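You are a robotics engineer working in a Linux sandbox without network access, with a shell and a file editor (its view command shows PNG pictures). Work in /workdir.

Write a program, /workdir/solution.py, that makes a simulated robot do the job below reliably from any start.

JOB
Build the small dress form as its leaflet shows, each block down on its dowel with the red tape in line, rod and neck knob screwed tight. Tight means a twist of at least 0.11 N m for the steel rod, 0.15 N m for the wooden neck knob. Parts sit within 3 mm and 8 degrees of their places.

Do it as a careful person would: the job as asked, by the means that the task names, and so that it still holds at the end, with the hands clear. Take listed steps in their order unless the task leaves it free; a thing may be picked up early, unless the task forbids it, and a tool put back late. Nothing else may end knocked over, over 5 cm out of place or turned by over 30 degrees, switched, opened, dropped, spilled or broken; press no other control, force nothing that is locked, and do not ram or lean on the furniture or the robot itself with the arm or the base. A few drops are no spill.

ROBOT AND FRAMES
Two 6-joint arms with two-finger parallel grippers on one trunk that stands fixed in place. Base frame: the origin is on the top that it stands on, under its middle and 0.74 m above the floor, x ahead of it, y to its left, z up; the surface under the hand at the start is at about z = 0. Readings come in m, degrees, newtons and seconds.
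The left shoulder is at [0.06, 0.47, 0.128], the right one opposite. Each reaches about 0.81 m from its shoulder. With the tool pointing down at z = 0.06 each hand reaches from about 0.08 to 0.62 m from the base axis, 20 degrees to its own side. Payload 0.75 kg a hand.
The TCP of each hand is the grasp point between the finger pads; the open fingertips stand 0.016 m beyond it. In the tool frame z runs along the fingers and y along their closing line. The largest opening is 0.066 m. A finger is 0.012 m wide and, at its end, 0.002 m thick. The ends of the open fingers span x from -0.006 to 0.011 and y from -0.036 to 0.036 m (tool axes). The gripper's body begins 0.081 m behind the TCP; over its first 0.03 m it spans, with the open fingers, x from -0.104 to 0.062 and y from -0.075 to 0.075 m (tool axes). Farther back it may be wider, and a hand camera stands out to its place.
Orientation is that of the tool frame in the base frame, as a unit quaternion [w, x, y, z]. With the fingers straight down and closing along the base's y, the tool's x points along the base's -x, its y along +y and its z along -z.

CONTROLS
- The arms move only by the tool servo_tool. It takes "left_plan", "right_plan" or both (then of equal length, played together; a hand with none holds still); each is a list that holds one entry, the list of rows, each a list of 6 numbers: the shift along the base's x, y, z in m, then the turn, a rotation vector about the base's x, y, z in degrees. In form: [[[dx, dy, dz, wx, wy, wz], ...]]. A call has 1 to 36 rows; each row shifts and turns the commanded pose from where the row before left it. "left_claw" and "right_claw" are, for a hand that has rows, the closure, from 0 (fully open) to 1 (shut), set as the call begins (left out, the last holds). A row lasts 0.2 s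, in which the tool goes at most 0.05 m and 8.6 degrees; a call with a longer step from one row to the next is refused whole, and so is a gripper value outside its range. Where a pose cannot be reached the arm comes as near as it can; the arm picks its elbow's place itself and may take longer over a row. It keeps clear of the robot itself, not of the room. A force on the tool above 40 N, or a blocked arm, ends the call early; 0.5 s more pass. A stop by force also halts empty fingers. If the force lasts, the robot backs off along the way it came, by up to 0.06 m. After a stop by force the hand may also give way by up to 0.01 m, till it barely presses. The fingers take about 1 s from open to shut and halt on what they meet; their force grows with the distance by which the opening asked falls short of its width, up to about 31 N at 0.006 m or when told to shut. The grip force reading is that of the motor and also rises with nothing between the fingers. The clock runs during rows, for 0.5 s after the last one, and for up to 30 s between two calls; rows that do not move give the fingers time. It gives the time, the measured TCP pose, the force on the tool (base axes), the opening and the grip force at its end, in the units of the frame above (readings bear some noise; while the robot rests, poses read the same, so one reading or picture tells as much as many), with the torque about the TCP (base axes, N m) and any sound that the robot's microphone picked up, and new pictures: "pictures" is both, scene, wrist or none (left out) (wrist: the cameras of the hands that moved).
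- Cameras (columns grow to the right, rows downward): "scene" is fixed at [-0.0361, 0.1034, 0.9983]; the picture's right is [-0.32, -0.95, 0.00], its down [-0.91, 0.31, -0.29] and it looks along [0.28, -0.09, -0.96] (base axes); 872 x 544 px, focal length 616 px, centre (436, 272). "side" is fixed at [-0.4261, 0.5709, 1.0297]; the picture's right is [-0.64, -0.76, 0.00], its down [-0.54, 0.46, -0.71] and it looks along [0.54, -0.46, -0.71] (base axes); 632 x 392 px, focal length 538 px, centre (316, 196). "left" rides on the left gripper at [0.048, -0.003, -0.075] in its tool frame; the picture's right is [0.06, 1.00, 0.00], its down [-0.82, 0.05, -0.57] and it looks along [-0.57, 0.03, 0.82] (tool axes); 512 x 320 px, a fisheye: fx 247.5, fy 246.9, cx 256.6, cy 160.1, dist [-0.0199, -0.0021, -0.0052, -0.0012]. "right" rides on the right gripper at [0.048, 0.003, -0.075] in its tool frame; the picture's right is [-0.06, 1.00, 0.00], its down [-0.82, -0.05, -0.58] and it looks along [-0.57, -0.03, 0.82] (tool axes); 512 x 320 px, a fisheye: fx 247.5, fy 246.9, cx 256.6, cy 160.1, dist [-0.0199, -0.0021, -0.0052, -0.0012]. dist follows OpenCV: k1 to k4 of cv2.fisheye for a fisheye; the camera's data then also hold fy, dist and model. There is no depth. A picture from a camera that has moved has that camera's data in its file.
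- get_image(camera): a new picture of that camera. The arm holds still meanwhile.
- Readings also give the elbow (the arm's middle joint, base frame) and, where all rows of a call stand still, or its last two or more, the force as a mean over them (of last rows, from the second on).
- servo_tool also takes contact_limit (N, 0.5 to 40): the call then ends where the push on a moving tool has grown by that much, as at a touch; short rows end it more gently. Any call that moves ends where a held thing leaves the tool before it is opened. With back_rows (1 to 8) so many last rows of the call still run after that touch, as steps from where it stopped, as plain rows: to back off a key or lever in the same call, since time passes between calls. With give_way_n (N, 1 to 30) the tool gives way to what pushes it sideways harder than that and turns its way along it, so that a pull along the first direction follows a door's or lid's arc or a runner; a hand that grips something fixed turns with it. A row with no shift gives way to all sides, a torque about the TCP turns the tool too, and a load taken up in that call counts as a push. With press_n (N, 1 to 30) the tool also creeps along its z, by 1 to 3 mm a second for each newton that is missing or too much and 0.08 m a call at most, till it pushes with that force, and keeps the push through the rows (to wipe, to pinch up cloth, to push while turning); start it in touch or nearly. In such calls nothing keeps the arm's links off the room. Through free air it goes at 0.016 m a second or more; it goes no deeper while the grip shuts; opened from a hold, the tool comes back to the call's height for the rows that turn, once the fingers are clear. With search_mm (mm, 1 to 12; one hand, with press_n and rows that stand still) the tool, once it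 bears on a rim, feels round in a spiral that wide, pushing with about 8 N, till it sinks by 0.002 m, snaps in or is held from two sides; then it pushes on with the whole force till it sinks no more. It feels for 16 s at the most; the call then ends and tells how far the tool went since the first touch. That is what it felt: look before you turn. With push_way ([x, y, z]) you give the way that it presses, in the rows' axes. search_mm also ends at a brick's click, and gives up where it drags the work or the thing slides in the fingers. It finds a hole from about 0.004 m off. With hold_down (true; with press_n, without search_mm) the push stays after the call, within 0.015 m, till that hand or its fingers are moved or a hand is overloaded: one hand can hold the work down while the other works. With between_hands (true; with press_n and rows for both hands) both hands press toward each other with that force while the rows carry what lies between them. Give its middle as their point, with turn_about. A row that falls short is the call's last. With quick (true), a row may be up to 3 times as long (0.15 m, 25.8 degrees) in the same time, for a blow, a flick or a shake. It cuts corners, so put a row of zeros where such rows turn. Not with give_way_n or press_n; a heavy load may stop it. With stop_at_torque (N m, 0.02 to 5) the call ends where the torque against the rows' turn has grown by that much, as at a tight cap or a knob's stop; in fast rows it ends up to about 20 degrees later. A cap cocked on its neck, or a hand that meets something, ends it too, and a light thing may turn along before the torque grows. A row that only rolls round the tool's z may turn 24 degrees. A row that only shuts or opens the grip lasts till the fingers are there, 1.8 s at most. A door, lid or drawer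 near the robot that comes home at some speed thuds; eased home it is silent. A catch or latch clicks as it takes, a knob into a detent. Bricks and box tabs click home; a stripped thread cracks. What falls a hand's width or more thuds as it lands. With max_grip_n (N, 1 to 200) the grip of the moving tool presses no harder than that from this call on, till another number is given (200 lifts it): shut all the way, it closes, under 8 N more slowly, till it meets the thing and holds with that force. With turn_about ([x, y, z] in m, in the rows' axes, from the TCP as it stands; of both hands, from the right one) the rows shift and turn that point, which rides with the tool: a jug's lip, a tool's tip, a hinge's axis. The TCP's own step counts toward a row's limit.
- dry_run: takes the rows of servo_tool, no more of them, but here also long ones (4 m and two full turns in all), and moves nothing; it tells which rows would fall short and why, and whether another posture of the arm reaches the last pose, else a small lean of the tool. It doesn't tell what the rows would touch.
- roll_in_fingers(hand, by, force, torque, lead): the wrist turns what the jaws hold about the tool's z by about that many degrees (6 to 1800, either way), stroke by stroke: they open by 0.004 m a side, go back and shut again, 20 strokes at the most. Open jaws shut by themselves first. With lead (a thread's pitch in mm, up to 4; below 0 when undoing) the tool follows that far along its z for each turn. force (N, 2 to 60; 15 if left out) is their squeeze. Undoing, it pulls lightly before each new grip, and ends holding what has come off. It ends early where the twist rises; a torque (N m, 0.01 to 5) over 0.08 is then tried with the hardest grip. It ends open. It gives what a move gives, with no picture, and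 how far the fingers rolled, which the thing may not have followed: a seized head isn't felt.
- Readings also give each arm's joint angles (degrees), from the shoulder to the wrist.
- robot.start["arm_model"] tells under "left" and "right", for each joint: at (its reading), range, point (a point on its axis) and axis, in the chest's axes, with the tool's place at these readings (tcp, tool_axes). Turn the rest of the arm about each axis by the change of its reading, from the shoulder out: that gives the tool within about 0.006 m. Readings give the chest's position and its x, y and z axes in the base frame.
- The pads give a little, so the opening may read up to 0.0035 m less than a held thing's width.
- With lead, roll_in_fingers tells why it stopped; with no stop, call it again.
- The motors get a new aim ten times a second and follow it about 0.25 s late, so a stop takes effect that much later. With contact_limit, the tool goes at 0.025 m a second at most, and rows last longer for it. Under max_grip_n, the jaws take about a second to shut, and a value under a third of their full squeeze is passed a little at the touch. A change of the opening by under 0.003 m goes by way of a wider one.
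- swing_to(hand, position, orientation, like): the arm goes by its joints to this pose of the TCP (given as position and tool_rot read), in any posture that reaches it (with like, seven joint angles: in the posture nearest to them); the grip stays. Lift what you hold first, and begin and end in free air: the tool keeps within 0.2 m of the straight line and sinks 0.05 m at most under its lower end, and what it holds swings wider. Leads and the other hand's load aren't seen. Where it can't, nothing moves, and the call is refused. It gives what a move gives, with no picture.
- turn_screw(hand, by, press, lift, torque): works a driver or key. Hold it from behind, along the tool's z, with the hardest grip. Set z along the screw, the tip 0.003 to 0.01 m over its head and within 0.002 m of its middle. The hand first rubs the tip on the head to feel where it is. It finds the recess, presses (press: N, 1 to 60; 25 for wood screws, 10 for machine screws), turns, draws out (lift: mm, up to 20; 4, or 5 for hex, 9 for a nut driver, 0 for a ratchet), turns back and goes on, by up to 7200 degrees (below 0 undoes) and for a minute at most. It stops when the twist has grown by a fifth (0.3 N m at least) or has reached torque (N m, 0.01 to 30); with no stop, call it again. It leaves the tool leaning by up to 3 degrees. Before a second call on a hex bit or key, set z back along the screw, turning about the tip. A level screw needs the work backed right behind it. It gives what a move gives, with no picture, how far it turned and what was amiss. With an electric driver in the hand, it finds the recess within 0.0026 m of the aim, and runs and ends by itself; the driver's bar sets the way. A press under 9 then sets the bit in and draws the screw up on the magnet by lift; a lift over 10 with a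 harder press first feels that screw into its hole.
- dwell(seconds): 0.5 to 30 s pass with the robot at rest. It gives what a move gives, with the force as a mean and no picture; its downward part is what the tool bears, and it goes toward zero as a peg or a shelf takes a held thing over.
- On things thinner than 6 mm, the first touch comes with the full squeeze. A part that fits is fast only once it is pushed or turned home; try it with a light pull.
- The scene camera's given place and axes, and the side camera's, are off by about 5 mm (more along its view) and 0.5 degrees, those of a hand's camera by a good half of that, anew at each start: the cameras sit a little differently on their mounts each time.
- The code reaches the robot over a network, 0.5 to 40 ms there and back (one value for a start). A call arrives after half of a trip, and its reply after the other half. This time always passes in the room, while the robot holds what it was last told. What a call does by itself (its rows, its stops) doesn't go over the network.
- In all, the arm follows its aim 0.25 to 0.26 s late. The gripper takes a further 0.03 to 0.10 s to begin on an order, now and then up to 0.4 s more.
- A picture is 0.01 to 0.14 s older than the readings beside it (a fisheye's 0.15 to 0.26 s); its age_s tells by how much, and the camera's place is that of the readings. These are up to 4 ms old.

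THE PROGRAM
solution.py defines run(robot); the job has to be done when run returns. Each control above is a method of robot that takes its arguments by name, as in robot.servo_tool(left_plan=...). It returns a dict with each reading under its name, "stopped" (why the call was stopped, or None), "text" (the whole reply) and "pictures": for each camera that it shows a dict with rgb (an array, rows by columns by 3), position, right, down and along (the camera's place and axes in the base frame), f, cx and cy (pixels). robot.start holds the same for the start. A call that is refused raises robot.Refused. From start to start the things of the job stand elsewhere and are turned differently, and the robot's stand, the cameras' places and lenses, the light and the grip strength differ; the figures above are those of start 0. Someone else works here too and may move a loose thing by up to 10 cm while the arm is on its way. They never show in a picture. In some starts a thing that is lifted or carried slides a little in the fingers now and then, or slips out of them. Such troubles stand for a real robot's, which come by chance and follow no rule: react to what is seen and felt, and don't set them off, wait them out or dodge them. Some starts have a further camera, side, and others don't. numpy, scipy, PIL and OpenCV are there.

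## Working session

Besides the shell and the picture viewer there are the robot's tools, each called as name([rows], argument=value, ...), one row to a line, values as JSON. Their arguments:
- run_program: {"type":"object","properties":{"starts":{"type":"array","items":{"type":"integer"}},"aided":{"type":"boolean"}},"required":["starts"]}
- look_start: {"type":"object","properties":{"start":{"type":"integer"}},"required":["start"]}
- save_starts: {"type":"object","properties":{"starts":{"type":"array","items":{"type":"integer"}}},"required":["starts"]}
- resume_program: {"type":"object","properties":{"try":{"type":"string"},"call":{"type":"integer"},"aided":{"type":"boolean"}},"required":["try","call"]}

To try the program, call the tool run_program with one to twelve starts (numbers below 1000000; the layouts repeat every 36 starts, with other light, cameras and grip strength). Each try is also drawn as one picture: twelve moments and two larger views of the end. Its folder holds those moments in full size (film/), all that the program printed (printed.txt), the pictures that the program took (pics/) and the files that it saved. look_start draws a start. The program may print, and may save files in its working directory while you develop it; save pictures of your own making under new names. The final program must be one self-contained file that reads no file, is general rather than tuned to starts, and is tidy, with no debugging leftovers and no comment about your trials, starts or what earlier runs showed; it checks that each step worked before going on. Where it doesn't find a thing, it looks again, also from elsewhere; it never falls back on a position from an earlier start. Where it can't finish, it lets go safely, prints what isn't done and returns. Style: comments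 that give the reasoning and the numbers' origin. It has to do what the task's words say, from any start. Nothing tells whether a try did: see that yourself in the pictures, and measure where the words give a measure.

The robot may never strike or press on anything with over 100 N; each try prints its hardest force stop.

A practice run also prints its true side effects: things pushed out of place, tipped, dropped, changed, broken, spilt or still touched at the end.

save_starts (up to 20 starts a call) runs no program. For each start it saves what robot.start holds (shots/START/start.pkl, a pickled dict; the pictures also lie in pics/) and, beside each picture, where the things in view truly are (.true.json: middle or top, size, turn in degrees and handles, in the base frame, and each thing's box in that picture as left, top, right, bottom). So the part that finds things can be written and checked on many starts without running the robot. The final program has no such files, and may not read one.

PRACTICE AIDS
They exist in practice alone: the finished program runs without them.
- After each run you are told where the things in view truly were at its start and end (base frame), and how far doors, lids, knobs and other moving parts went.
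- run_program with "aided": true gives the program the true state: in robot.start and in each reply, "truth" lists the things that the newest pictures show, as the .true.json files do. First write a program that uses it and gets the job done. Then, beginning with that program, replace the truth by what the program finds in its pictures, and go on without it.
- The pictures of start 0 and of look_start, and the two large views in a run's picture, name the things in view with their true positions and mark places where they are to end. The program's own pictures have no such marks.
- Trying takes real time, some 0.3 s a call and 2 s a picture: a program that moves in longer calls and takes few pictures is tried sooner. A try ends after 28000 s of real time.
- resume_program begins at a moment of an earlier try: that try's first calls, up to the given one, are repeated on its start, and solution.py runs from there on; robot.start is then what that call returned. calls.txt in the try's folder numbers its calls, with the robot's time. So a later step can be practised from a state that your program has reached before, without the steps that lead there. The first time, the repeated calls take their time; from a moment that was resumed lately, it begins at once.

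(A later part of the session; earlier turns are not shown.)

```bash
cd /workdir; ls runs | tail -20; ls runs/020_start9 | head -80; cat runs/020_start9/out.txt | cut -c1-220 | head -330
```

```text
015_start4
015_start5
015_start6
015_start8
016_start1
017_start1
017_start8
017_start9
018_start3
018_start8
018_start9
019_start3
019_start8
019_start9
020_start0
020_start1
020_start3
020_start8
020_start9
021_start9
calls.pkl
calls.txt
film
film.png
out.txt
pics
printed.txt
snap0107_rod.jpg
snap0132_rod.jpg
snap0142_rod.jpg
snap0261_riser.jpg
snap0265_riser.jpg
snap0278_riser.jpg
snap0291_hip_bl.jpg
snap0315_hip_bl.jpg
snap0328_hip_bl.jpg
snap0345_high_h.jpg
snap0358_high_h.jpg
snap0376_waist_.jpg
snap0388_waist_.jpg
snap0406_bust_b.jpg
snap0410_bust_b.jpg
snap0421_bust_b.jpg
snap0434_should.jpg
snap0461_should.jpg
snap0475_should.jpg
snap0485_should.jpg
snap0496_should.jpg
snap0512_neck_p.jpg
snap0523_neck_p.jpg
snap0545_neck_k.jpg
solution.py
state206.pkl
state243.pkl
state278.pkl
state328.pkl
state358.pkl
state388.pkl
state421.pkl
state496.pkl
state523.pkl
state80.pkl
state86.pkl
      refit foot 0.89 [-0.  -0.   0.  -0.1  0.3 -0. ]
      refit rod 0.67 [ 0.9 -1.2 -1.7 -1.1 -1.2  0. ]
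      refit riser 0.57 [-0.2 -0.2 -0.  -0.6  0.5 -0. ]
      refit hip block 0.59 [ 0.1 -0.3 -0.  -0.5 -0.2  0. ]
      refit high hip block 0.73 [-0. -0. -0. -0.  0. -0.]
      refit waist block 0.62 [-0.2 -0.2 -0.  -0.3  0.3 -0.2]
      refit bust block 0.59 [-0.1  0.3 -0.   0.4  0.2  0.1]
      refit shoulder block 0.63 [ 0.1 -0.3  0.  -0.6 -0.3 -0. ]
      refit neck piece 0.72 [ 0.  -0.1  0.  -0.4 -0.1  0. ]
      refit neck knob 0.62 [-0.4  0.7 -0.3  4.7  3.6  0.1]
== bearings call 80 sim 144 real 245 cpu 21 rss 244
  foot [ 172.2 -137.    -0.1] [ 172.2 -137.    -0.1] [617.2 351.4] [0. 0.] 0.055
      refit foot 0.76 [-0.6  0.2 -0.4 -0.  -0.  -0. ]
== place_foot foot call 86 sim 178 real 281 cpu 22 rss 244
  fetch rod right 0.0 [ 326.  -391.9   13.2] None
      refit rod 0.6 [ 0.3  0.2  0.1 -0.   0.   0. ]
    gripped rod 0.0091 0.01 [-0.1 -0.   1.5 -0.1 -0.5  0.2]
      register right 0.85 [ 0.4  0.3 -0.3]
      register scene 0.82 [ 0.5 -0.2  1. ]
      register left 0.78 [-0.3 -1.5  0.2]
      register left 0.79 [ 0.3 -2.3  0.2]
      hold rod [0.61, 0.19, 0.18, 0.18, 0.15] [-0.5 -1.2 -0.9 -0.2  0.1 -0. ] vs truth [ 0.4 -0.6  0.6] yaw -0 tilt 0/0
        settle [-0.2 -1.1 -0.4 -0.2  0.1 -0.1]
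        settle [-0.3 -0.4  0.4 -0.1  0.1 -0. ]
      steer [ 1.9  5.8  9.3  1.4 -0.5  0.1] [1.0, 1.5, 8.8] 0.0
      down [  0.2   1.1 252.6] q6 -153.0 [1.0, 1.5, 8.8] [-0.15, 0.03, 0.0] 0.0091 true [0. 2.] z 0.034 yaw -61.0 tilt 0 rod -61.0 foot -90.0 0
      rolled [ -0.7  -0.  252.3] q6 -49.0 [0.1, 0.1, 6.3] [-0.07, -0.01, 0.05] 0.009 true [ 1. -1.] z 0.034 yaw -160.0 tilt 1 rod -160.0 foot -90.0 0
      rolled [  0.2  -0.5 252.3] q6 55.0 [0.5, 0.8, 6.7] [-0.09, -0.15, 0.1] 0.009 true [-2.  0.] z 0.034 yaw 97.0 tilt 1 rod 97.0 foot -90.0 0
      rolled [  0.2  -1.8 251.9] q6 160.0 [1.3, -1.1, 4.5] [-0.07, -0.09, 0.06] 0.009 true [ 1. -1.] z 0.034 yaw -7.0 tilt 1 rod -7.0 foot -90.0 0
      steer [-0.6  0.7  2.3  0.3  0.  -0.3] [-1.0, -1.8, -3.7] 0.02
      register right 0.87 [ 0.6  0.  -0.4]
      register scene 0.82 [ 0.5 -0.3  1. ]
      register left 0.78 [-0.3 -1.9  0.2]
      register left 0.77 [ 0.7 -2.5  0.1]
      hold rod [0.66, 0.21, 0.18, 0.19, 0.17] [-1.4 -3.1  0.7 -1.   0.6  0. ] vs truth [ 0.9 -0.7  0.4] yaw -0 tilt 1/1
      register right 0.84 [ 0.7 -0.1 -0.4]
      register scene 0.83 [ 0.5 -0.3  0.9]
      register left 0.77 [-0.3 -1.7  0.2]
      register left 0.77 [ 0.7 -2.4  0.1]
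      hold rod [0.62, 0.18, 0.19, 0.2, 0.2] [ 0.1  0.9  0.2 -0.1 -0.   0. ] vs truth [1.1 0.6 0.6] yaw -0 tilt 0/0
      steer [ 1.2  3.8  5.3  0.8 -0.2 -0.1] [0.2, 2.3, 6.5] -0.03
      down [ -0.6  -0.8 247.7] q6 -153.0 [0.2, 2.3, 6.5] [-0.12, 0.04, -0.03] 0.009 true [-1.  0.] z 0.03 yaw -53.0 tilt 0 rod -53.0 foot -90.0 0
      rolled [ -1.   -0.5 247.4] q6 -50.0 [1.2, 3.5, 1.4] [-0.16, 0.13, 0.06] 0.0091 true [-1. -1.] z 0.029 yaw -160.0 tilt 0 rod -160.0 foot -90.0 0
      rolled [  0.5  -0.3 246.7] q6 56.0 [1.3, 4.1, 4.1] [-0.35, -0.15, 0.11] 0.0091 true [0. 0.] z 0.029 yaw 95.0 tilt 0 rod 95.0 foot -90.0 0
      rolled [ -0.1  -1.3 246.3] q6 160.0 [0.9, 2.9, -0.6] [-0.08, 0.22, 0.06] 0.009 true [-1.  0.] z 0.029 yaw -12.0 tilt 0 rod -12.0 foot -90.0 0
      steer [-4.3 -8.3 -9.  -1.5  0.7 -0.2] [-0.6, -4.1, -17.5] 0.0
      steer [ 0.6 -0.4  0.2  0.1  0.1 -0.4] [0.6, 1.5, -0.2] -0.01
        settle [-0.8 -0.4  0.8  0.1  0.   0.2]
      stroke [  0.7  -0.3 239.3] q6 159.0 [0.6, 1.5, -1.3] [0.07, -0.02, 0.06] 0.0092 true [0. 0.] z 0.027 yaw 30.0 tilt 0 rod 30.0 foot -90.0 0
      stroke [  1.    0.  240.6] q6 159.0 [0.1, -4.0, -0.3] [-0.02, 0.06, 0.05] 0.0091 true [0. 1.] z 0.026 yaw 71.0 tilt 0 rod 71.0 foot -90.0 0
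      stroke [  1.1  -0.  240. ] q6 160.0 [1.5, 1.2, 0.1] [0.11, -0.05, 0.05] 0.0091 true [0. 0.] z 0.025 yaw 112.0 tilt 0 rod 112.0 foot -90.0 0
      stroke [  1.   -0.  239.4] q6 159.0 [-0.1, -2.0, 0.0] [0.13, -0.1, 0.05] 0.0094 true [0. 1.] z 0.024 yaw 154.0 tilt 0 rod 154.0 foot -91.0 0
      stroke [  0.7  -0.7 240.7] q6 159.0 [1.7, 0.5, -0.6] [0.1, -0.11, 0.08] 0.0094 true [0. 0.] z 0.023 yaw -165.0 tilt 0 rod -165.0 foot -91.0 0
      stroke [  0.9  -0.6 239.6] q6 159.0 [-0.1, -0.4, 0.0] [-0.02, -0.01, 0.11] 0.0094 true [0. 0.] z 0.022 yaw -42.0 tilt 0 rod -42.0 foot -91.0 0
      stroke [  0.8  -0.4 239.1] q6 159.0 [-1.0, -1.1, 0.5] [-0.07, 0.0, 0.12] 0.0095 true [0. 0.] z 0.022 yaw -42.0 tilt 0 rod -42.0 foot -91.0 0
== fit_rod rod call 206 sim 353 real 565 cpu 27 rss 244
      swing 0 [-0.4 -0.6 -0.4 -0.3  0.3  0. ] [ 6.2 -3.1 39.2] q6 -147.0 [1.8, 1.5, -1.4] [-0.05, 0.01, 0.05] 0.0454 true [0. 0.] z 0.022 yaw -42.0 tilt 0 rod -42.0 foot -91.0 0
      swing 0 [-0.7  0.6 -0.7 -0.1  0.2  0.2] [ 5.6 -2.6 39. ] q6 -148.0 [1.5, 2.2, -1.1] [-0.03, -0.01, 0.05] 0.0454 true [0. 0.] z 0.022 yaw -42.0 tilt 0 rod -42.0 foot -91.0 0
      swing 0 [-0.3  0.2 -1.3 -0.2  0.1  0.3] [ 5.6 -3.7 38.4] q6 -149.0 [1.5, 2.3, -2.0] [-0.05, 0.05, 0.03] 0.0454 true [0. 0.] z 0.022 yaw -42.0 tilt 0 rod -42.0 foot -91.0 0
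      swing 0 [-1.3 -0.1 -0.1 -0.2  0.1  0.1] [ 4.1 -4.5 39.6] q6 -150.0 [1.2, 0.8, -1.2] [-0.02, 0.01, 0.02] 0.0454 true [0. 0.] z 0.022 yaw -42.0 tilt 0 rod -42.0 foot -91.0 0
      swing 0 [-0.2  0.1  0.  -0.2 -0.   0.3] [ 4.7 -4.8 39.7] q6 -152.0 [1.7, 1.2, -1.3] [0.01, 0.06, 0.08] 0.0454 true [0. 0.] z 0.022 yaw -42.0 tilt 0 rod -42.0 foot -91.0 0
      swing 0 [-0.3 -0.1  0.1 -0.4  0.1  0.3] [ 4.1 -5.6 39.8] q6 -154.0 [1.7, 1.2, -2.8] [0.02, 0.03, 0.05] 0.0454 true [0. 0.] z 0.022 yaw -42.0 tilt 0 rod -42.0 foot -91.0 0
      swing 1 [-0.3  0.3  0.3 -0.1  0.5  0.2] [ 6.2 -2.2 40. ] q6 -147.0 [1.3, 2.1, 2.3] [-0.1, 0.04, 0.16] 0.026 true [0. 0.] z 0.022 yaw -46.0 tilt 0 rod -46.0 foot -91.0 0
      swing 1 [-1.3  0.8  0.2 -0.1  0.5  0.2] [ 5.  -2.3 39.9] q6 -148.0 [1.7, 1.8, 1.7] [-0.01, 0.02, 0.07] 0.0252 true [0. 0.] z 0.022 yaw -46.0 tilt 0 rod -46.0 foot -91.0 0
      swing 1 [-1.6  1.4  0.1 -0.1  0.4  0.5] [ 4.3 -2.4 39.7] q6 -149.0 [1.6, 2.4, 3.3] [-0.1, 0.09, 0.18] 0.025 true [0. 0.] z 0.022 yaw -48.0 tilt 0 rod -48.0 foot -91.0 0
      swing 1 [-1.5  1.6  0.1 -0.2  0.3  0.2] [ 3.9 -2.8 39.8] q6 -150.0 [2.0, 3.5, 1.7] [0.0, 0.02, 0.26] 0.0251 true [0. 0.] z 0.022 yaw -54.0 tilt 0 rod -54.0 foot -91.0 0
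      swing 1 [-2.   2.1 -0.  -0.1  0.2  0.4] [ 3.  -2.8 39.6] q6 -152.0 [1.2, 3.8, 0.4] [0.03, -0.03, 0.26] 0.0251 true [0. 0.] z 0.022 yaw -54.0 tilt 0 rod -54.0 foot -91.0 0
      swing 1 [-2.4  3.3  0.1  0.1  0.3  0.7] [ 2.  -2.1 39.8] q6 -154.0 [1.7, 8.5, -1.2] [0.05, 0.02, 0.28] 0.0245 true [0. 0.] z 0.022 yaw -54.0 tilt 0 rod -54.0 foot -91.0 0
== tighten_rod rod call 243 sim 403 real 647 cpu 36 rss 244
  fetch riser right 55.0 [ 269.  -401.5   11.9] None
   [245] servo_tool: None ["right hand out of reach, approached as far as the arm can: row 27 (row 27: the arm would meet the robot's body; short by 0.005 m and 4.0 degrees)"]
riser, attempt 1: the right arm stopped: out of reach
  fetch riser right 55.0 [ 269.  -401.5   11.9] None
      refit riser 0.66 [ 0.4 -1.2 -0.6 -0.  -0.  -0. ]
    gripped riser 0.0345 0.038 [-0.6  1.5 -0.5  0.1  0.1 -0. ]
      register right 0.59 [ 1.3 -0.3  2.2]
      register scene 0.0 [0. 0. 0.]
      hold riser [0.47, 0.33, 0.36, 0.18, 0.22] [-3.6  0.  -1.6 -0.4 -0.8  0. ] vs truth [-1.  -0.2 -1.9] yaw -0 tilt 1/1
      register right 0.43 [ 0.  -0.4 -0.8]
      register scene 0.0 [0. 0. 0.]
      hold riser [0.5, 0.32, 0.27, 0.19, 0.21] [ 2.  -0.1  2.  -0.2  2.5 -0. ] vs truth [ 1.6  0.  -0.8] yaw -0 tilt 2/1
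      steer [-0.3  0.3  1.   0.   0.  -0. ] [-0.2, 1.1, 1.5] 0.01
      steer [ 0.8 -0.2  1.7  0.3 -0.1 -0.2] [1.5, 1.4, 1.5] -0.02
      steer [ 1.8  0.1  1.7  0.1  0.2 -0.9] [2.0, 0.3, 1.5] -0.02
      steer [ 2.3  0.4  4.1  0.4 -0.4 -0.8] [1.0, -1.7, 6.1] 0.03
      register right 0.76 [ 5.2 -0.5 -3.2]
      register scene 0.59 [ 1.3 -1.4 -0. ]
      refit riser 0.55 [-3.  -0.2  0.9 -0.5  0.4 -0. ]
  seated riser [-0.8 -0.3  3.  -0.  -0.  -1.3] vs truth [-0.8 -0.3  2. ] yaw -0 tilt 0/0
== thread riser call 278 sim 452 real 720 cpu 37 rss 244
  fetch hip block right -20.0 [323.2  59.1  12. ] (array([ 246., -348.,   12.]), np.float64(0.0))
      refit hip block 0.6 [ 0.6  0.7 -0.5 -0.  -0.  -0.1]
    gripped hip block 0.0548 0.05632 [-0.6 -0.9 -1.1 -0.1 -0.1 -0.2]
      hold hip block [0.6, 0.33, 0.6, 0.31, 0.23] [-0.3  0.9  0.3  0.  -0.3 -0.3] vs truth [-0.9 -0.3  0.4] yaw -1 tilt 0/0
      steer [ 2.2  1.   2.8  0.3 -0.2 -0. ] [-3.2, -1.7, 12.2] -0.01
      refit hip block 0.62 [-0.2  0.  -0.2 -0.  -0.  -0.1]
  fetch hip block right 55.0 [ 248.  -347.    11.8] None
      refit hip block 0.58 [ 0.1  0.1 -0.7 -0.   0.  -0.9]
    gripped hip block 0.0548 0.05632 [-0.8  0.8 -0.1  0.  -0.  -0.1]
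      register right 0.57 [-0.3  0.6  1. ]
      register scene 0.57 [ 1.4 -1.3  0.4]
      hold hip block [0.58, 0.32, 0.38, 0.25, 0.29] [-0.3 -1.5 -1.7 -1.4 -1.1  1.3] vs truth [-1.  -1.5 -2.3] yaw 0 tilt 2/0
      steer [ 0.5 -0.5 -1.3 -0.3 -0.2  0. ] [1.3, 1.8, -0.1] 0.04
      steer [ 0.4 -0.4  1.8  0.2 -0.1 -0.2] [0.4, 0.5, 0.2] -0.02
      steer [ 0.8 -0.6  1.  -0.  -0.2  0.2] [1.4, -1.4, 1.8] 0.04
      steer [ 1.  -0.2  2.2  0.1 -0.1  0.1] [0.2, -4.3, 3.8] 0.01
      register right 0.54 [ 0.1 -0.6  0.8]
      register scene 0.0 [0. 0. 0.]
      refit hip block 0.55 [-0.   0.9  0.4 -0.3  0.3 -1. ]
  seated hip block [ 0.7  0.5 -0.1  0.   0.  -0.7] vs truth [-1.3 -1.5 -1.1] yaw -1 tilt 0/0
== thread hip block call 328 sim 525 real 839 cpu 42 rss 244
  fetch high hip block left 55.0 [102.5 113.9   8.2] None
      refit high hip block 0.76 [-0.5 -0.4  0.7  0.   0.6 -0.2]
    gripped high hip block 0.0502 0.04806 [ 0.2  0.2  0.9  0.2 -0.1  0. ]
      register left 0.37 [ 1.3 -1.7  2.8]
      register scene 0.41 [-0.3 -1.  -0. ]
      hold high hip block [0.7, 0.65, 0.56, 0.31, 0.11] [-0.3  0.3 -2.5 -0.1 -0.3  1.5] vs truth [-0.3 -1.  -2.3] yaw 2 tilt 0/0
      steer [-0.2 -1.5 -5.7  0.8  0.1  0. ] [0.6, -6.6, 0.7] 0.01
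      steer [ 0.7 -1.2 -5.8  0.6  0.2  0.2] [0.6, -4.1, 1.4] 0.0
      steer [ 1.1 -0.7  3.8 -0.2 -0.4  0.5] [-0.3, 1.1, 0.8] 0.05
      steer [ 0.6 -1.6  7.7 -0.6 -0.6  0.6] [-1.7, 9.2, 6.0] 0.09
      steer [ 0.9 -0.8  2.8  0.1 -0.2  0.3] [-0.9, 6.0, 0.8] -0.03
      register left 0.54 [ 2.4 -2.7  1. ]
      register scene 0.52 [ 2.5 -1.7 -2.2]
      refit high hip block 0.61 [-1.4  0.9  0.4 -0.4  0.2 -1.7]
  seated high hip block [-0.5  1.2  0.6 -0.  -0.   4.1] vs truth [-1.5 -0.8 -0.4] yaw -1 tilt 0/0
== thread high hip block call 358 sim 574 real 908 cpu 45 rss 244
  fetch waist block right 55.0 [326.2 -65.1   0.1] None
      refit waist block 0.67 [-0.1 -0.3 -0.5 -0.   0.  -0.4]
    gripped waist block 0.0428 0.0422 [-0.2 -0.3 -0.7 -0.4  0.2  0.2]
      register right 0.48 [-0.1  0.5  1.2]
      register scene 0.57 [-0.2 -1.2 -0. ]
      hold waist block [0.65, 0.34, 0.43, 0.2, 0.23] [ 0.9  0.1 -1.7 -0.7 -0.5 -1.4] vs truth [ 0.8 -1.  -2.1] yaw -2 tilt 1/0
      steer [ 1.3 -0.   1.4 -0.  -0.1 -0.2] [2.2, 1.0, 1.0] 0.02
      steer [ 0.1  0.3  2.8  0.4  0.1 -0.5] [0.1, 0.3, 1.3] -0.03
      steer [ 1.5  0.   3.1  0.4 -0.3  0.2] [2.2, -4.8, 3.4] 0.03
      steer [ 1.4  0.2  3.8  0.4 -0.1  0. ] [-0.8, -3.0, 2.7] -0.04
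      register right 0.41 [ 1.5 -0.6  2.5]
      register scene 0.42 [-1.8 -0.3  2.7]
      refit waist block 0.51 [-0.5 -1.  -1.8 -0.3 -0.  -0.1]
  seated waist block [ 0.7 -1.1 -1.1 -0.   0.  -0.1] vs truth [ 0.7 -1.1 -2.6] yaw -3 tilt 0/0
== thread waist block call 388 sim 616 real 969 cpu 46 rss 244
  fetch bust block left 55.0 [334.5 197.1  11.5] None
      refit bust block 0.57 [-0.5 -0.4  0.8  0.   0.  -0.2]
    gripped bust block 0.0527 0.057 [ 1.8 -1.2  2.2 -0.3 -0.6 -0. ]
      register left 0.59 [ 1.8 -2.1  3. ]
      register scene 0.3 [-0.3 -0.1 -0.1]
      hold bust block [0.48, 0.27, 0.21, 0.2, 0.22] [-1.1  3.9 -3.3  0.8  1.3 -4.2] vs truth [ 2.1  0.4 -3. ] yaw -4 tilt 2/0
      register left 0.73 [ 1.7 -2.2  3.1]
      register scene 0.0 [0. 0. 0.]
      hold bust block [0.48, 0.28, 0.22, 0.25, 0.22] [-0.   0.3  0.1 -0.1  0.1  0. ] vs truth [ 2.5  1.3 -3.5] yaw -4 tilt 0/2
      steer [ 0.2 -2.1 -7.3  0.9  0.2  0.1] [0.7, -6.4, 0.1] 0.02
      steer [-0.9 -0.5  0.  -0.  -0.1 -0.1] [1.2, -2.8, 1.3] 0.0
      steer [-0.4 -0.6  3.1 -0.3 -0.3  0. ] [0.0, 0.5, 2.1] 0.03
      steer [-0.2 -0.3  2.  -0.2 -0.3  0.1] [-0.5, -1.1, -0.1] 0.01
      register left 0.62 [-0.  -0.1  3.3]
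      register scene 0.4 [ 1.5 -2.1  0.1]
      refit bust block 0.53 [0.8 0.5 0.2 0.1 0.3 3.8]
  seated bust block [ 0.5  0.4 -1.   0.   0.   4. ] vs truth [ 2.5  2.4 -2.5] yaw 0 tilt 0/0
== thread bust block call 421 sim 661 real 1038 cpu 48 rss 244
  fetch shoulder block left 0.0 [215.8 144.3  12.1] (array([246., 102.,  12.]), np.float64(0.0))
      refit shoulder block 0.68 [ 0.3 -0.4  0.7 -0.   0.   0.6]
    gripped shoulder block 0.0409 0.037725 [ 0.5 -0.3 -0.4  0.2  0.1 -0.2]
      hold shoulder block [0.64, 0.33, 0.38, 0.18, 0.33] [-0.4 -0.6 -0.7 -0.5 -0.1  0.6] vs truth [ 2.6 -1.8 -0. ] yaw 1 tilt 1/0
      steer [ 0.4 -0.9  3.1 -0.2  0.1  0.1] [-0.7, 3.1, 10.7] -0.1
      refit shoulder block 0.72 [ 0.  -0.3  0.8 -0.   0.   0.1]
  fetch shoulder block right 55.0 [246.2 101.   12.8] None
      refit shoulder block 0.72 [ 0.3  0.6 -1.5  0.   0.   0. ]
    gripped shoulder block 0.0427 0.037725 [-0.8  0.2  0.8  0.1 -0.2  0.3]
      register right 0.5 [-0.2  0.6  1. ]
      register scene 0.26 [-0.3 -0.  -0.1]
      hold shoulder block [0.77, 0.77, 0.42, 0.26, 0.27] [ 0.1 -0.6 -1.3  0.7  0.5  0.8] vs truth [ 2.1 -0.5 -1.6] yaw 1 tilt 1/0
      steer [ 1.4  0.4  1.  -0.3 -0.1 -0.4] [1.1, 1.8, 1.4] 0.01
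      steer [-0.6  1.9 12.   1.8  0.1 -0.5] [2.4, -4.2, 12.0] 0.01
      register right 0.69 [-0.1  0.6  1.5]
      register scene 0.25 [-0.3 -0.  -0.1]
      register left 0.71 [ 1.7 -2.2  2.5]
      register left 0.62 [ 1.7 -1.6  2.8]
      hold shoulder block [0.58, 0.28, 0.58, 0.2, 0.2] [ 0.6 -1.6 -1.4 -6.4 -4.9  0.1] vs truth [ 0.8 -0.6 -2.8] yaw 1 tilt 8/9
      register right 0.52 [-1.   2.  -0.6]
      register scene 0.29 [-0.3 -0.1 -0.1]
      register left 0.73 [ 1.6 -2.2  2.7]
      register left 0.6 [ 1.5 -1.9  1.3]
      hold shoulder block [0.45, 0.25, 0.32, 0.15, 0.16] [-0.2  0.2  1.8 -1.3 -0.3 -0.9] vs truth [ 0.7 -0.3 -0.7] yaw -0 tilt 2/1
      steer [-0.3  0.2  0.9  0.2 -0.  -0.1] [0.0, 0.4, 0.7] 0.03
      steer [-0.8  0.7  2.8  0.6  0.1 -0.3] [-1.1, -1.2, 2.3] -0.01
      steer [0.  0.1 2.1 0.3 0.3 0.2] [-0.9, -2.4, 2.3] 0.07
      steer [-0.5  0.5  4.5  0.6  0.4  0.2] [-0.2, -4.4, 5.7] 0.08
      register right 0.47 [-2.6  2.3 -1.2]
      register scene 0.51 [ 0.2 -1.3  0.2]
      refit shoulder block 0.51 [ 1.1  0.2  0.3 -0.7 -0.4  0.4]
  seated shoulder block [ 0.5  0.7  1.9 -0.  -0.   0.6] vs truth [1.5 0.7 0.9] yaw -0 tilt 0/0
== thread shoulder block call 496 sim 756 real 1189 cpu 52 rss 244
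  fetch neck piece right 55.0 [  56.2 -222.7    0. ] None
      refit neck piece 0.78 [ 0.   0.1 -1.2  0.  -0.  -0. ]
    gripped neck piece 0.0255 0.027 [ 0.  -0.1  1.4  0.   0.2 -0.4]
      register right 0.46 [ 2.4 -0.3  0.7]
      register scene 0.0 [0. 0. 0.]
      hold neck piece [0.73, 0.81, 0.73, 0.2, 0.18] [-3.   0.3  0.  -1.4 -0.4 -0.2] vs truth [-1.6 -0.  -0.9] yaw -0 tilt 2/2
      steer [-0.3  0.7  0.5  0.2  0.1  0.1] [-0.7, 0.1, 0.6] 0.01
      steer [-0.7  0.4  3.4  0.3  0.   0.2] [-0.6, -0.4, 1.2] -0.01
      steer [-0.5  0.5  3.5  0.5 -0.1  0.2] [-2.0, 0.3, 7.1] -0.02
      register right 0.62 [1.7 0.3 1.3]
      register scene 0.54 [ 1.1 -0.7  0.4]
      refit neck piece 0.65 [ 0.4 -0.3 -1.1 -0.4  0.1 -0. ]
  seated neck piece [-0.1  0.2 -0.6  0.  -0.   0.2] vs truth [-0.1 -0.8 -1.6] yaw -0 tilt 0/0
== thread neck piece call 523 sim 802 real 1255 cpu 56 rss 244
  fetch neck knob right 0.0 [ 313.5 -143.8    0.2] None
      refit neck knob 0.61 [-0.  -0.3 -0.2 -0.  -0.  -0. ]
    gripped neck knob 0.0269 0.028 [-0.4 -2.  -0.1 -0.6  0.1 -0.1]
      register right 0.63 [ 0.8 -0.1 -0.5]
      register scene 0.4 [ 0.8 -0.6  0.3]
      register left 0.67 [ 2.4 -0.3  1.7]
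      register left 0.67 [ 1.7 -0.8  1.6]
      hold neck knob [0.65, 0.5, 0.64, 0.3, 0.28] [-2.   0.8 -1.1  0.8  0.1 -0. ] vs truth [-0.5 -0.4 -0.5] yaw -0 tilt 1/0
      steer [-0.1 -0.4  2.9  0.4 -0.2  0.1] [1.2, 1.1, 4.0] 0.01
      down [ -0.3  -1.2 311.3] q6 -154.0 [1.2, 1.1, 4.0] [-0.15, 0.04, 0.01] 0.0269 true [0. 0.] z 0.291 yaw -130.0 tilt 0 rod -54.0 foot -91.0 0
      rolled [ -0.1   0.3 311. ] q6 -50.0 [0.8, 3.9, 6.3] [-0.15, 0.16, 0.06] 0.0269 true [0. 0.] z 0.291 yaw 126.0 tilt 0 rod -54.0 foot -91.0 0
      rolled [  1.2  -1.  310.8] q6 56.0 [1.7, 1.7, -0.8] [0.02, -0.09, 0.08] 0.0269 true [ 0. -1.] z 0.29 yaw 21.0 tilt 0 rod -54.0 foot -91.0 0
      rolled [  0.3  -2.  310.7] q6 160.0 [1.6, 0.8, -2.4] [0.12, 0.0, 0.05] 0.0268 true [0. 0.] z 0.29 yaw -83.0 tilt 0 rod -54.0 foot -91.0 0
      steer [  0.3   0.2 -10.   -1.9   0.6  -0.2] [-1.5, -3.2, -16.4] -0.02
      steer [ 0.3  0.4 -0.1 -0.3  0.1 -0. ] [1.0, 3.0, 3.4] -0.07
      stroke [ -1.1  -3.2 304.3] q6 159.0 [1.9, 1.8, -0.2] [-0.07, -0.02, 0.03] 0.026 true [-2. -2.] z 0.289 yaw -42.0 tilt 1 rod -54.0 foot -91.0 1
      stroke [  0.6   0.6 304.2] q6 159.0 [-1.3, -2.5, -0.5] [-0.02, -0.17, 0.05] 0.0261 true [0. 0.] z 0.288 yaw -9.0 tilt 0 rod -54.0 foot -91.0 0
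      stroke [  0.5  -0.6 303.4] q6 160.0 [0.4, -0.5, -2.4] [-0.12, 0.0, 0.07] 0.0267 true [0. 0.] z 0.287 yaw 32.0 tilt 0 rod -54.0 foot -91.0 0
      stroke [  0.4  -0.2 302.9] q6 160.0 [-0.2, -1.7, 0.1] [0.07, 0.09, 0.04] 0.0263 true [0. 0.] z 0.286 yaw 74.0 tilt 0 rod -54.0 foot -92.0 0
      stroke [  0.3  -1.  302.7] q6 159.0 [0.7, -2.1, 0.9] [0.11, 0.16, 0.1] 0.0267 true [0. 0.] z 0.286 yaw 113.0 tilt 0 rod -55.0 foot -92.0 0
      stroke [  1.2   1.6 305.2] q6 159.0 [1.0, 1.0, -0.9] [-0.04, 0.03, 0.11] 0.0266 true [ 0. -1.] z 0.285 yaw -176.0 tilt 0 rod -59.0 foot -96.0 0
   [610] servo_tool: stopped in row 13 (right hand): the held thing left the tool; the commanded pose is now the measured one ['stopped in row 13 (right hand): the held thing left the tool; the commanded pose is now the 
neck knob, attempt 1: the right arm stopped: stopped in row 13 (right hand): the held thing left the tool; the commanded pose is now the measured one
  fetch neck knob right 0.0 [ 171.6 -136.8  283.5] None
      refit neck knob 0.27 [ 0.5  9.9  1.2 -0.   0.  -0. ]
      refit neck knob 0.43 [-0.1 10.6  1.  -2.4  8.4  0. ]
    gripped neck knob 0.026 0.028 [ 1.  -0.1  0.2  0.  -0.  -0.2]
   [625] servo_tool: stopped in row 4 (right hand): the held thing left the tool; the commanded pose is now the measured one ['stopped in row 4 (right hand): the held thing left the tool; the commanded pose is now the me
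neck knob, attempt 2: the right arm stopped: stopped in row 4 (right hand): the held thing left the tool; the commanded pose is now the measured one
Traceback (most recent call last):
  File "solution.py", line 9, in run
    B.persist(f,p);save(B,f.__name__+' '+p.name)
    ~~~~~~~~~^^^^^
  File "/workdir/src/h_build.py", line 216, in persist
    raise Hopeless('six attempts failed')
ph.Hopeless: six attempts failed
```

View /workdir/start0/pics/000_scene.png

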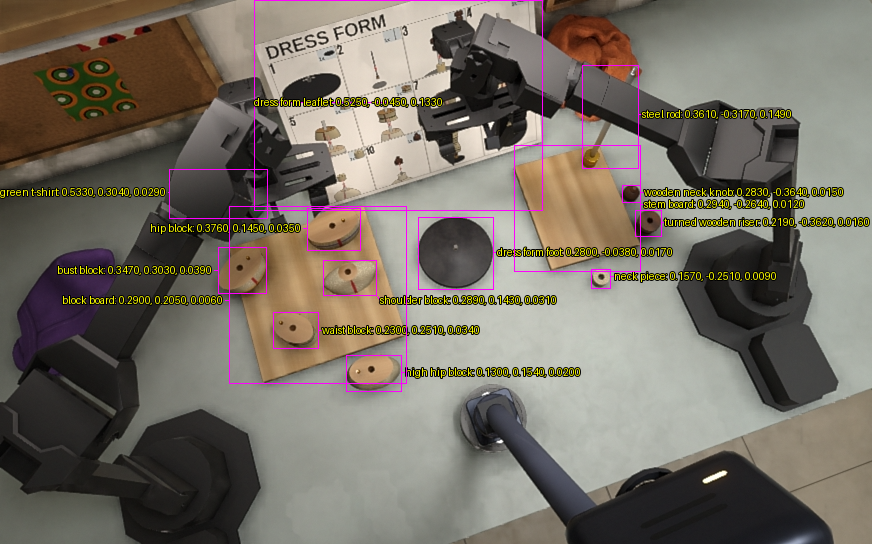

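```bash
cd /workdir; cat runs/020_start9/printed.txt | cut -c1-600 | head -40; for s in 8 1 0; do echo == $s; grep -v "register\|settle\|swing 0" runs/020_start$s/out.txt | cut -c1-200 | sed -n '11,200p' | grep -v "^      refit" | head -70; done
```

```text
== 8
== bearings call 80 sim 146 real 260 cpu 28 rss 249
  foot [183.3 -74.1  -0.2] [183.3 -74.1  -0.2] [557.8 414.7] [0. 0.] 0.043
== place_foot foot call 87 sim 187 real 301 cpu 28 rss 249
  fetch rod right 0.0 [ 301.2 -314.    12.9] None
    gripped rod 0.0093 0.01 [ 0.2  0.1  0.2  0.4 -0.2  0. ]
      hold rod [0.61, 0.2, 0.19, 0.12, 0.12] [-0.3  1.9 -1.3  0.4 -0.2  0. ] vs truth [-1.3 -0.7  0.2] yaw -0 tilt 0/0
      steer [-0.8  0.7  5.   0.5 -0.1  0.3] [1.1, 1.0, 5.8] 0.02
      down [ -0.2  -1.6 250.1] q6 -153.0 [1.1, 1.0, 5.8] [-0.18, 0.03, 0.02] 0.0093 true [0. 1.] z 0.03 yaw -45.0 tilt 0 rod -45.0 foot -122.0 0
      rolled [ -0.1  -0.8 249.9] q6 -49.0 [0.6, 1.6, 1.0] [-0.13, 0.05, 0.05] 0.0093 true [0. 0.] z 0.029 yaw -148.0 tilt 0 rod -148.0 foot -122.0 0
      rolled [  1.   -1.4 249.7] q6 56.0 [-0.1, 1.0, -2.2] [0.0, -0.01, 0.05] 0.0093 true [0. 0.] z 0.029 yaw 107.0 tilt 0 rod 107.0 foot -122.0 0
      rolled [  0.5  -1.9 249.3] q6 160.0 [0.2, 1.0, 3.5] [-0.07, -0.05, 0.04] 0.0093 true [0. 0.] z 0.029 yaw 4.0 tilt 0 rod 4.0 foot -122.0 0
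      steer [-2.7 -8.8 -9.4 -1.7  0.5  0.1] [-1.6, -4.0, -17.1] -0.05
      steer [-2.8 -2.7  0.1 -0.6  0.4  0.2] [-1.8, 1.9, 0.2] -0.01
      stroke [ -1.3  -0.4 241.7] q6 159.0 [1.8, 2.2, 0.5] [0.08, -0.01, 0.06] 0.0095 true [0. 0.] z 0.027 yaw 47.0 tilt 0 rod 47.0 foot -122.0 0
      stroke [ -1.6   0.6 240.6] q6 159.0 [-0.8, -2.0, 0.0] [-0.06, 0.05, 0.05] 0.0094 true [0. 0.] z 0.026 yaw 89.0 tilt 0 rod 89.0 foot -122.0 0
      stroke [ -1.5   0.2 238.6] q6 160.0 [0.4, 3.4, 0.1] [-0.07, -0.02, 0.06] 0.0093 true [0. 0.] z 0.025 yaw 130.0 tilt 0 rod 130.0 foot -122.0 0
      stroke [ -1.4   0.7 241.8] q6 160.0 [-1.7, -3.4, 0.3] [0.02, -0.01, 0.04] 0.0093 true [0. 0.] z 0.024 yaw 172.0 tilt 0 rod 172.0 foot -122.0 0
      stroke [ -1.5  -1.2 239. ] q6 160.0 [0.7, 1.1, -1.8] [-0.03, 0.02, 0.05] 0.0093 true [ 0. -1.] z 0.023 yaw -147.0 tilt 0 rod -147.0 foot -123.0 0
      stroke [  2.1   2.8 242. ] q6 160.0 [1.1, 3.2, 0.1] [-0.01, 0.1, 0.01] 0.0057 true [-1. -1.] z 0.023 yaw -46.0 tilt 1 rod -46.0 foot -135.0 1
   [171] servo_tool: stopped in row 14 (right hand): the held thing left the tool; the commanded pose is now the measured one ['stopped in row 14 (right hand): the held thing left the tool; the comman
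rod, attempt 1: the right arm stopped: stopped in row 14 (right hand): the held thing left the tool; the commanded pose is now the measured one
  fetch rod right 0.0 [182.5 -73.1  22.5] None
rod, attempt 2: the rod is not where it was expected
Traceback (most recent call last):
  File "solution.py", line 9, in run
    B.persist(f,p);save(B,f.__name__+' '+p.name)
    ~~~~~~~~~^^^^^
  File "/workdir/src/h_build.py", line 216, in persist
    raise Hopeless('six attempts failed')
ph.Hopeless: six attempts failed
== 1
== bearings call 80 sim 145 real 250 cpu 24 rss 244
  foot [259.6  13.7  -1.9] [179.6 -66.3  -1.9] [549.4 421.1] [548.1 137.3] 0.006
    gripped foot 0.0002 0.0076 [-0.2  0.6  0.4 -0.1  0.  -0.2]
foot, attempt 1: the fingers are 0 mm apart, so they do not hold the foot
  foot [174.5 -12.   -1.1] [174.5 -68.   -1.1] [550. 418.] [357.3  81.4] 0.005
    gripped foot 0.0074 0.0076 [0.6 0.5 1.2 0.2 0.1 0.1]
      steer [-5.   8.1 -0.2  1.  -0.   0.6] [0.2, 11.1, 0.3] 0.0
  foot [169.6 -59.5   0. ] [177.6 -67.5   0. ] [550.2 419.3] [51.4 31.2] 0.005
== place_foot foot call 134 sim 268 real 399 cpu 28 rss 244
  fetch rod right 0.0 [ 354.9 -267.     8.8] None
    gripped rod 0.0092 0.01 [-1.   0.5 -0.3  0.1  0.2 -0.1]
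      hold rod [0.54, 0.21, 0.18, 0.09, 0.15] [ 0.1  0.9  2.  -0.3  0.4  0. ] vs truth [ 3.3 -0.7 -0.3] yaw -0 tilt 0/1
      hold rod [0.53, 0.19, 0.2, 0.09, 0.18] [-0.6  0.4  0.1 -0.1  0.2  0. ] vs truth [ 3.7  0.3 -0.2] yaw -0 tilt 0/1
      steer [ 2.3  4.9  9.1  1.2 -0.6 -0.1] [0.6, 1.6, 7.0] 0.0
      down [ -2.6  -2.7 251.1] q6 -150.0 [0.6, 1.6, 7.0] [-0.17, 0.03, 0.0] 0.0092 true [-3.  0.] z 0.034 yaw -45.0 tilt 2 rod -45.0 foot 133.0 0
      rolled [ -2.7  -4.3 251.1] q6 -47.0 [0.4, -0.6, 4.3] [-0.11, -0.02, 0.06] 0.0092 true [-4. -3.] z 0.034 yaw -147.0 tilt 1 rod -147.0 foot 133.0 0
      rolled [ -2.9  -3.9 247.4] q6 57.0 [0.5, 0.7, -0.7] [-0.11, -0.02, 0.04] 0.0092 true [-4. -1.] z 0.03 yaw 108.0 tilt 2 rod 108.0 foot 133.0 0
      rolled [  1.   -4.2 246.6] q6 160.0 [2.2, -0.2, -3.7] [0.14, 0.04, 0.01] 0.0092 true [-1. -1.] z 0.03 yaw 6.0 tilt 0 rod 6.0 foot 133.0 0
      steer [-1.7 -7.8 -9.8 -1.6  0.4 -0.3] [-0.5, -4.8, -17.2] -0.02
      steer [ 2.2 -1.3 -0.3 -0.4 -0.1 -0.3] [1.4, 3.5, 0.6] 0.01
      stroke [  2.6  -1.3 239.8] q6 159.0 [0.3, -2.2, 0.0] [-0.04, 0.11, 0.05] 0.0097 true [0. 0.] z 0.028 yaw 48.0 tilt 0 rod 48.0 foot 132.0 0
      stroke [  2.3  -1.9 238. ] q6 159.0 [2.6, 0.3, 0.0] [-0.03, 0.07, 0.04] 0.0092 true [0. 0.] z 0.027 yaw 90.0 tilt 0 rod 90.0 foot 132.0 0
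      stroke [  0.1  -0.8 239.4] q6 159.0 [2.7, -1.3, 0.1] [-0.15, 0.08, 0.07] 0.0091 true [-1.  1.] z 0.026 yaw 131.0 tilt 1 rod 131.0 foot 131.0 1
      stroke [  1.7  -1.6 240.2] q6 160.0 [1.2, 2.0, 0.6] [-0.07, 0.13, 0.06] 0.0095 true [0. 0.] z 0.025 yaw 175.0 tilt 0 rod 175.0 foot 131.0 0
      stroke [  1.6  -2.1 240.5] q6 159.0 [1.6, -3.9, 0.8] [-0.05, 0.08, 0.02] 0.0095 true [0. 0.] z 0.024 yaw -143.0 tilt 0 rod -143.0 foot 131.0 0
      stroke [  1.3  -1.2 239.1] q6 160.0 [2.3, -0.3, -0.8] [-0.08, 0.09, 0.07] 0.0093 true [0. 0.] z 0.023 yaw -100.0 tilt 0 rod -100.0 foot 131.0 0
      stroke [-10.    4.  241.8] q6 159.0 [-0.4, 2.1, -0.1] [-0.15, 0.12, 0.06] 0.0093 true [ 0. -1.] z 0.022 yaw 90.0 tilt 0 rod 90.0 foot 102.0 0
== fit_rod rod call 238 sim 425 real 633 cpu 33 rss 244
rod, attempt 1: the right arm cannot reach there
rod, attempt 2: the right arm cannot reach there
Traceback (most recent call last):
  File "solution.py", line 9, in run
    B.persist(f,p);save(B,f.__name__+' '+p.name)
    ~~~~~~~~~^^^^^
  File "/workdir/src/h_build.py", line 216, in persist
    raise Hopeless('six attempts failed')
ph.Hopeless: six attempts failed
== 0
== bearings call 80 sim 144 real 276 cpu 47 rss 240
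  foot [279.5 -35.   -0. ] [239.5 -91.   -0. ] [589.  419.3] [447.7  68.8] 0.021
    gripped foot 0.0073 0.0076 [-0.3  0.  -0.  -0.1  0.1  0. ]
      steer [ 6.3  3.7 -0.1  0.8 -0.7 -0.4] [5.3, 9.7, -0.5] 0.02
  foot [245.1 -86.2   1.5] [245.1 -94.2   1.5] [593.8 418.9] [36.6  8. ] 0.018
== place_foot foot call 105 sim 216 real 354 cpu 47 rss 240
  fetch rod right 0.0 [ 360.9 -313.    12. ] None
    gripped rod 0.0092 0.01 [-0.9  0.1 -0.7 -0.4 -0.1 -0.2]
      hold rod [0.66, 0.17, 0.17, 0.13, 0.12] [-0.  -2.5  0.  -0.6  0.  -0. ] vs truth [-0.5 -1.7 -0.6] yaw -0 tilt 0/0
      steer [ 1.3  3.9  9.   1.1 -0.5  0.3] [1.5, 3.3, 4.8] 0.02
      down [ -1.5  -0.6 253.6] q6 -146.0 [1.5, 3.3, 4.8] [-0.12, 0.05, 0.02] 0.0092 true [0. 1.] z 0.034 yaw -63.0 tilt 0 rod -63.0 foot 119.0 0
      rolled [ -2.   -3.2 253.6] q6 -44.0 [-0.7, -0.7, 0.5] [0.01, 0.05, 0.04] 0.0094 true [-1. -3.] z 0.034 yaw -166.0 tilt 0 rod -166.0 foot 119.0 0
      rolled [ -1.7  -2.7 251.5] q6 58.0 [1.3, 0.5, -1.0] [-0.11, 0.06, 0.03] 0.0094 true [-2. -1.] z 0.032 yaw 91.0 tilt 1 rod 91.0 foot 119.0 0
      rolled [ -2.   -2.5 250.8] q6 160.0 [0.3, 0.8, -1.4] [-0.12, 0.07, -0.01] 0.0094 true [-1.  0.] z 0.031 yaw -10.0 tilt 1 rod -10.0 foot 119.0 0
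      steer [-1.7 -3.1  4.1 -0.2  0.1 -0.2] [-1.8, -3.4, -4.7] -0.04
      hold rod [0.67, 0.16, 0.18, 0.11, 0.13] [ 2.   1.2  1.2  0.5 -0.7 -0. ] vs truth [-0.7 -1.7  0.9] yaw -0 tilt 1/1
      hold rod [0.65, 0.19, 0.21, 0.17, 0.14] [-0.1 -0.3 -0.8 -0.   0.2 -0. ] vs truth [-0.6 -1.9 -0.1] yaw -0 tilt 0/0
      steer [ 2.1  6.   9.2  1.4 -0.6 -0. ] [1.8, 3.4, 6.3] 0.0
      down [ -0.5   1.6 253.5] q6 -146.0 [1.8, 3.4, 6.3] [-0.15, 0.07, 0.0] 0.0094 true [1. 3.] z 0.034 yaw -65.0 tilt 0 rod -65.0 foot 119.0 0
      rolled [ -0.1   0.3 253.6] q6 -44.0 [0.8, 2.2, 6.1] [0.0, 0.06, 0.04] 0.0094 true [1. 0.] z 0.034 yaw -167.0 tilt 1 rod -167.0 foot 119.0 0
      rolled [ -0.7  -0.3 253.5] q6 58.0 [1.0, 0.8, 4.8] [-0.02, -0.01, 0.05] 0.0094 true [-2.  1.] z 0.034 yaw 92.0 tilt 1 rod 92.0 foot 119.0 0
      rolled [ -0.7  -0.5 253.3] q6 160.0 [0.3, 0.0, 1.3] [-0.11, 0.0, 0.05] 0.0094 true [1. 2.] z 0.034 yaw -10.0 tilt 1 rod -10.0 foot 119.0 0
      steer [-0.6 -0.5  4.1  0.2 -0.  -0.2] [-1.0, -3.1, -5.0] 0.03
      hold rod [0.63, 0.15, 0.16, 0.12, 0.17] [-2.3 -1.6  1.  -0.7  0.6  0. ] vs truth [-0.7 -0.3  1.1] yaw -0 tilt 1/2
      hold rod [0.64, 0.16, 0.16, 0.12, 0.15] [-0.6  0.2 -0.4 -0.1  0.5  0. ] vs truth [ 0.4 -0.8  0.6] yaw -0 tilt 1/0
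      steer [ 3.   5.1  9.5  1.2 -0.6 -0.3] [2.1, 3.2, 7.1] -0.05
      down [ -0.8  -0.4 253.2] q6 -146.0 [2.1, 3.2, 7.1] [-0.21, 0.03, -0.05] 0.0094 true [1. 1.] z 0.034 yaw -64.0 tilt 0 rod -64.0 foot 119.0 0
      rolled [ -1.3  -2.9 253.2] q6 -45.0 [-0.5, -1.1, 3.6] [-0.19, 0.07, 0.06] 0.0094 true [ 1. -3.] z 0.034 yaw -167.0 tilt 1 rod -167.0 foot 119.0 0
      rolled [ -1.7  -3.3 253. ] q6 58.0 [-0.9, -2.2, 0.8] [-0.08, -0.04, 0.1] 0.0094 true [-3. -2.] z 0.034 yaw 90.0 tilt 1 rod 90.0 foot 119.0 0
      rolled [ -1.6  -2.3 253.1] q6 160.0 [0.0, 1.1, 3.3] [-0.11, -0.04, 0.04] 0.0094 true [0. 0.] z 0.034 yaw -12.0 tilt 1 rod -12.0 foot 119.0 0
      steer [-1.1  0.6  4.5  0.3  0.1  0.3] [-2.1, -2.9, -4.4] -0.04
rod, attempt 1: the rod does not take the thread
      hold rod [0.62, 0.13, 0.23, 0.06, 0.19] [-2.2  0.4  0.3  0.1  0.6  0. ] vs truth [-0.5 -0.9  0.4] yaw -0 tilt 1/1
      steer [ 0.4  5.   6.   1.1 -0.2 -0. ] [0.2, 0.1, 9.5] -0.01
  fetch rod right 0.0 [ 155.1 -167.2   -2.4] None
    gripped rod 0.0095 0.01 [ 0.2 -0.1  0.6 -0.  -0.  -0.1]
      hold rod [0.57, 0.16, 0.19, 0.11, 0.13] [ 1.3  0.6  3.5 -0.3 -0.3  0. ] vs truth [-0.3 -0.3  0.4] yaw -0 tilt 0/0
      steer [ 0.3  3.3  5.2  0.7 -0.3  0.1] [1.5, 4.1, 3.7] 0.03
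      down [ -1.  -1. 245.] q6 -146.0 [1.5, 4.1, 3.7] [-0.16, 0.03, 0.03] 0.0095 true [0. 0.] z 0.03 yaw -67.0 tilt 0 rod -67.0 foot 119.0 0
      rolled [ -0.9  -0.8 244.9] q6 -44.0 [1.1, 2.1, -1.0] [0.08, -0.02, 0.06] 0.0095 true [ 0. -1.] z 0.029 yaw -169.0 tilt 0 rod -169.0 foot 119.0 0
      rolled [ -0.   -2.1 244.7] q6 57.0 [1.6, 0.4, -2.5] [0.06, -0.16, 0.06] 0.0095 true [-1. -1.] z 0.029 yaw 90.0 tilt 1 rod 90.0 foot 118.0 0
      rolled [ -0.5  -2.3 244.2] q6 160.0 [1.9, 3.0, -1.8] [-0.03, -0.11, 0.04] 0.0095 true [0. 0.] z 0.029 yaw -13.0 tilt 0 rod -13.0 foot 118.0 0
      steer [-4.2 -9.  -9.5 -1.7  0.8 -0.2] [-2.0, -4.6, -17.6] -0.02
      steer [-3.9 -1.7  0.5 -0.3  0.6 -0. ] [-0.3, 0.5, 0.0] -0.06
      stroke [ -2.9   1.3 238.5] q6 159.0 [-0.6, -0.1, 0.3] [0.04, 0.04, 0.04] 0.0089 true [0. 0.] z 0.027 yaw 34.0 tilt 0 rod 34.0 foot 118.0 0
      stroke [ -2.4   1.6 240.2] q6 160.0 [0.3, 3.3, -1.2] [0.06, 0.03, 0.08] 0.0093 true [ 0. -2.] z 0.027 yaw 76.0 tilt 1 rod 76.0 foot 114.0 1
      stroke [ -1.6   0.6 240.9] q6 159.0 [0.1, 1.9, 0.0] [0.12, -0.06, 0.09] 0.009 true [-1.  0.] z 0.025 yaw 117.0 tilt 0 rod 117.0 foot 113.0 0
      stroke [ -1.3   1.9 240.4] q6 160.0 [-2.2, -1.0, 0.5] [-0.06, 0.12, 0.06] 0.0091 true [0. 0.] z 0.024 yaw 160.0 tilt 0 rod 160.0 foot 113.0 0
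      stroke [ -1.8  -0.6 240.4] q6 159.0 [0.2, -1.9, -3.0] [-0.08, 0.03, 0.05] 0.0095 true [0. 0.] z 0.023 yaw -158.0 tilt 0 rod -158.0 foot 111.0 0
      stroke [ -2.   -1.3 240.6] q6 159.0 [0.0, 0.6, -0.4] [-0.01, -0.01, 0.13] 0.0092 true [0. 0.] z 0.022 yaw -61.0 tilt 0 rod -61.0 foot 111.0 0
      stroke [ -3.8   4.6 244.5] q6 160.0 [-0.8, 2.3, -1.0] [-0.14, 0.06, 0.07] 0.0 true [  1. -10.] z 0.025 yaw -73.0 tilt 4 rod -73.0 foot 106.0 4
== fit_rod rod call 323 sim 530 real 874 cpu 66 rss 240
      swing 1 [-7.  -1.1 -0.3  0.  -0.2 -0.6] [-4.5  5.5 39.4] q6 132.0 [-3.5, 1.2, -0.2] [0.02, 0.04, 0.15] 0.0255 true [0. 0.] z 0.022 yaw -72.0 tilt 0 rod -72.0 foot 106.0 0
      swing 1 [-6.9 -0.7 -0.   0.3 -0.2 -0.6] [-3.7  5.6 39.7] q6 127.0 [-3.8, 1.7, 0.5] [0.06, 0.12, 0.21] 0.0249 true [0. 1.] z 0.022 yaw -73.0 tilt 0 rod -73.0 foot 106.0 0
      swing 1 [-6.9 -0.7 -0.1  0.1 -0.1 -0.5] [-3.1  5.2 39.6] q6 124.0 [-3.7, 2.8, -0.2] [0.13, 0.05, 0.25] 0.0248 true [0. 1.] z 0.022 yaw -79.0 tilt 0 rod -79.0 foot 106.0 0
      swing 1 [-7.1 -1.3  0.   0.1 -0.  -0.8] [-2.7  4.2 39.7] q6 121.0 [-5.5, 5.3, -0.2] [0.01, -0.01, 0.35] 0.0255 true [0. 0.] z 0.022 yaw -80.0 tilt 0 rod -80.0 foot 106.0 0
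      swing 1 [-8.  -2.3  0.1  0.5 -0.4 -0.8] [-3.   2.6 39.7] q6 118.0 [-5.6, 3.4, -0.1] [-0.06, -0.02, 0.32] 0.0259 true [0. 0.] z 0.022 yaw -80.0 tilt 0 rod -80.0 foot 106.0 0
      swing 1 [-8.2 -2.3  0.1  0.2 -0.5 -0.6] [-2.7  2.1 39.8] q6 115.0 [-5.8, 1.5, 0.2] [-0.04, -0.02, 0.18] 0.026 true [0. 0.] z 0.022 yaw -80.0 tilt 0 rod -80.0 foot 106.0 0
== tighten_rod rod call 359 sim 565 real 930 cpu 67 rss 240
  fetch riser right 55.0 [ 218.8 -358.6   -0.6] None
   [362] servo_tool: None ["right hand out of reach, approached as far as the arm can: row 18 (row 18: the arm would meet the robot's body; short by 0.005 m and 2.0 degrees)"]
riser, attempt 1: the right arm stopped: out of reach
  fetch riser right 55.0 [ 218.8 -358.6   -0.6] None
   [364] servo_tool: None ["right hand out of reach, approached as far as the arm can: row 1 (row 1: the arm would meet the robot's body; short by 0.01 m and 4.0 degrees)"]
riser, attempt 2: the right arm stopped: out of reach
Traceback (most recent call last):
  File "solution.py", line 9, in run
    B.persist(f,p);save(B,f.__name__+' '+p.name)
    ~~~~~~~~~^^^^^
  File "/workdir/src/h_build.py", line 216, in persist
```

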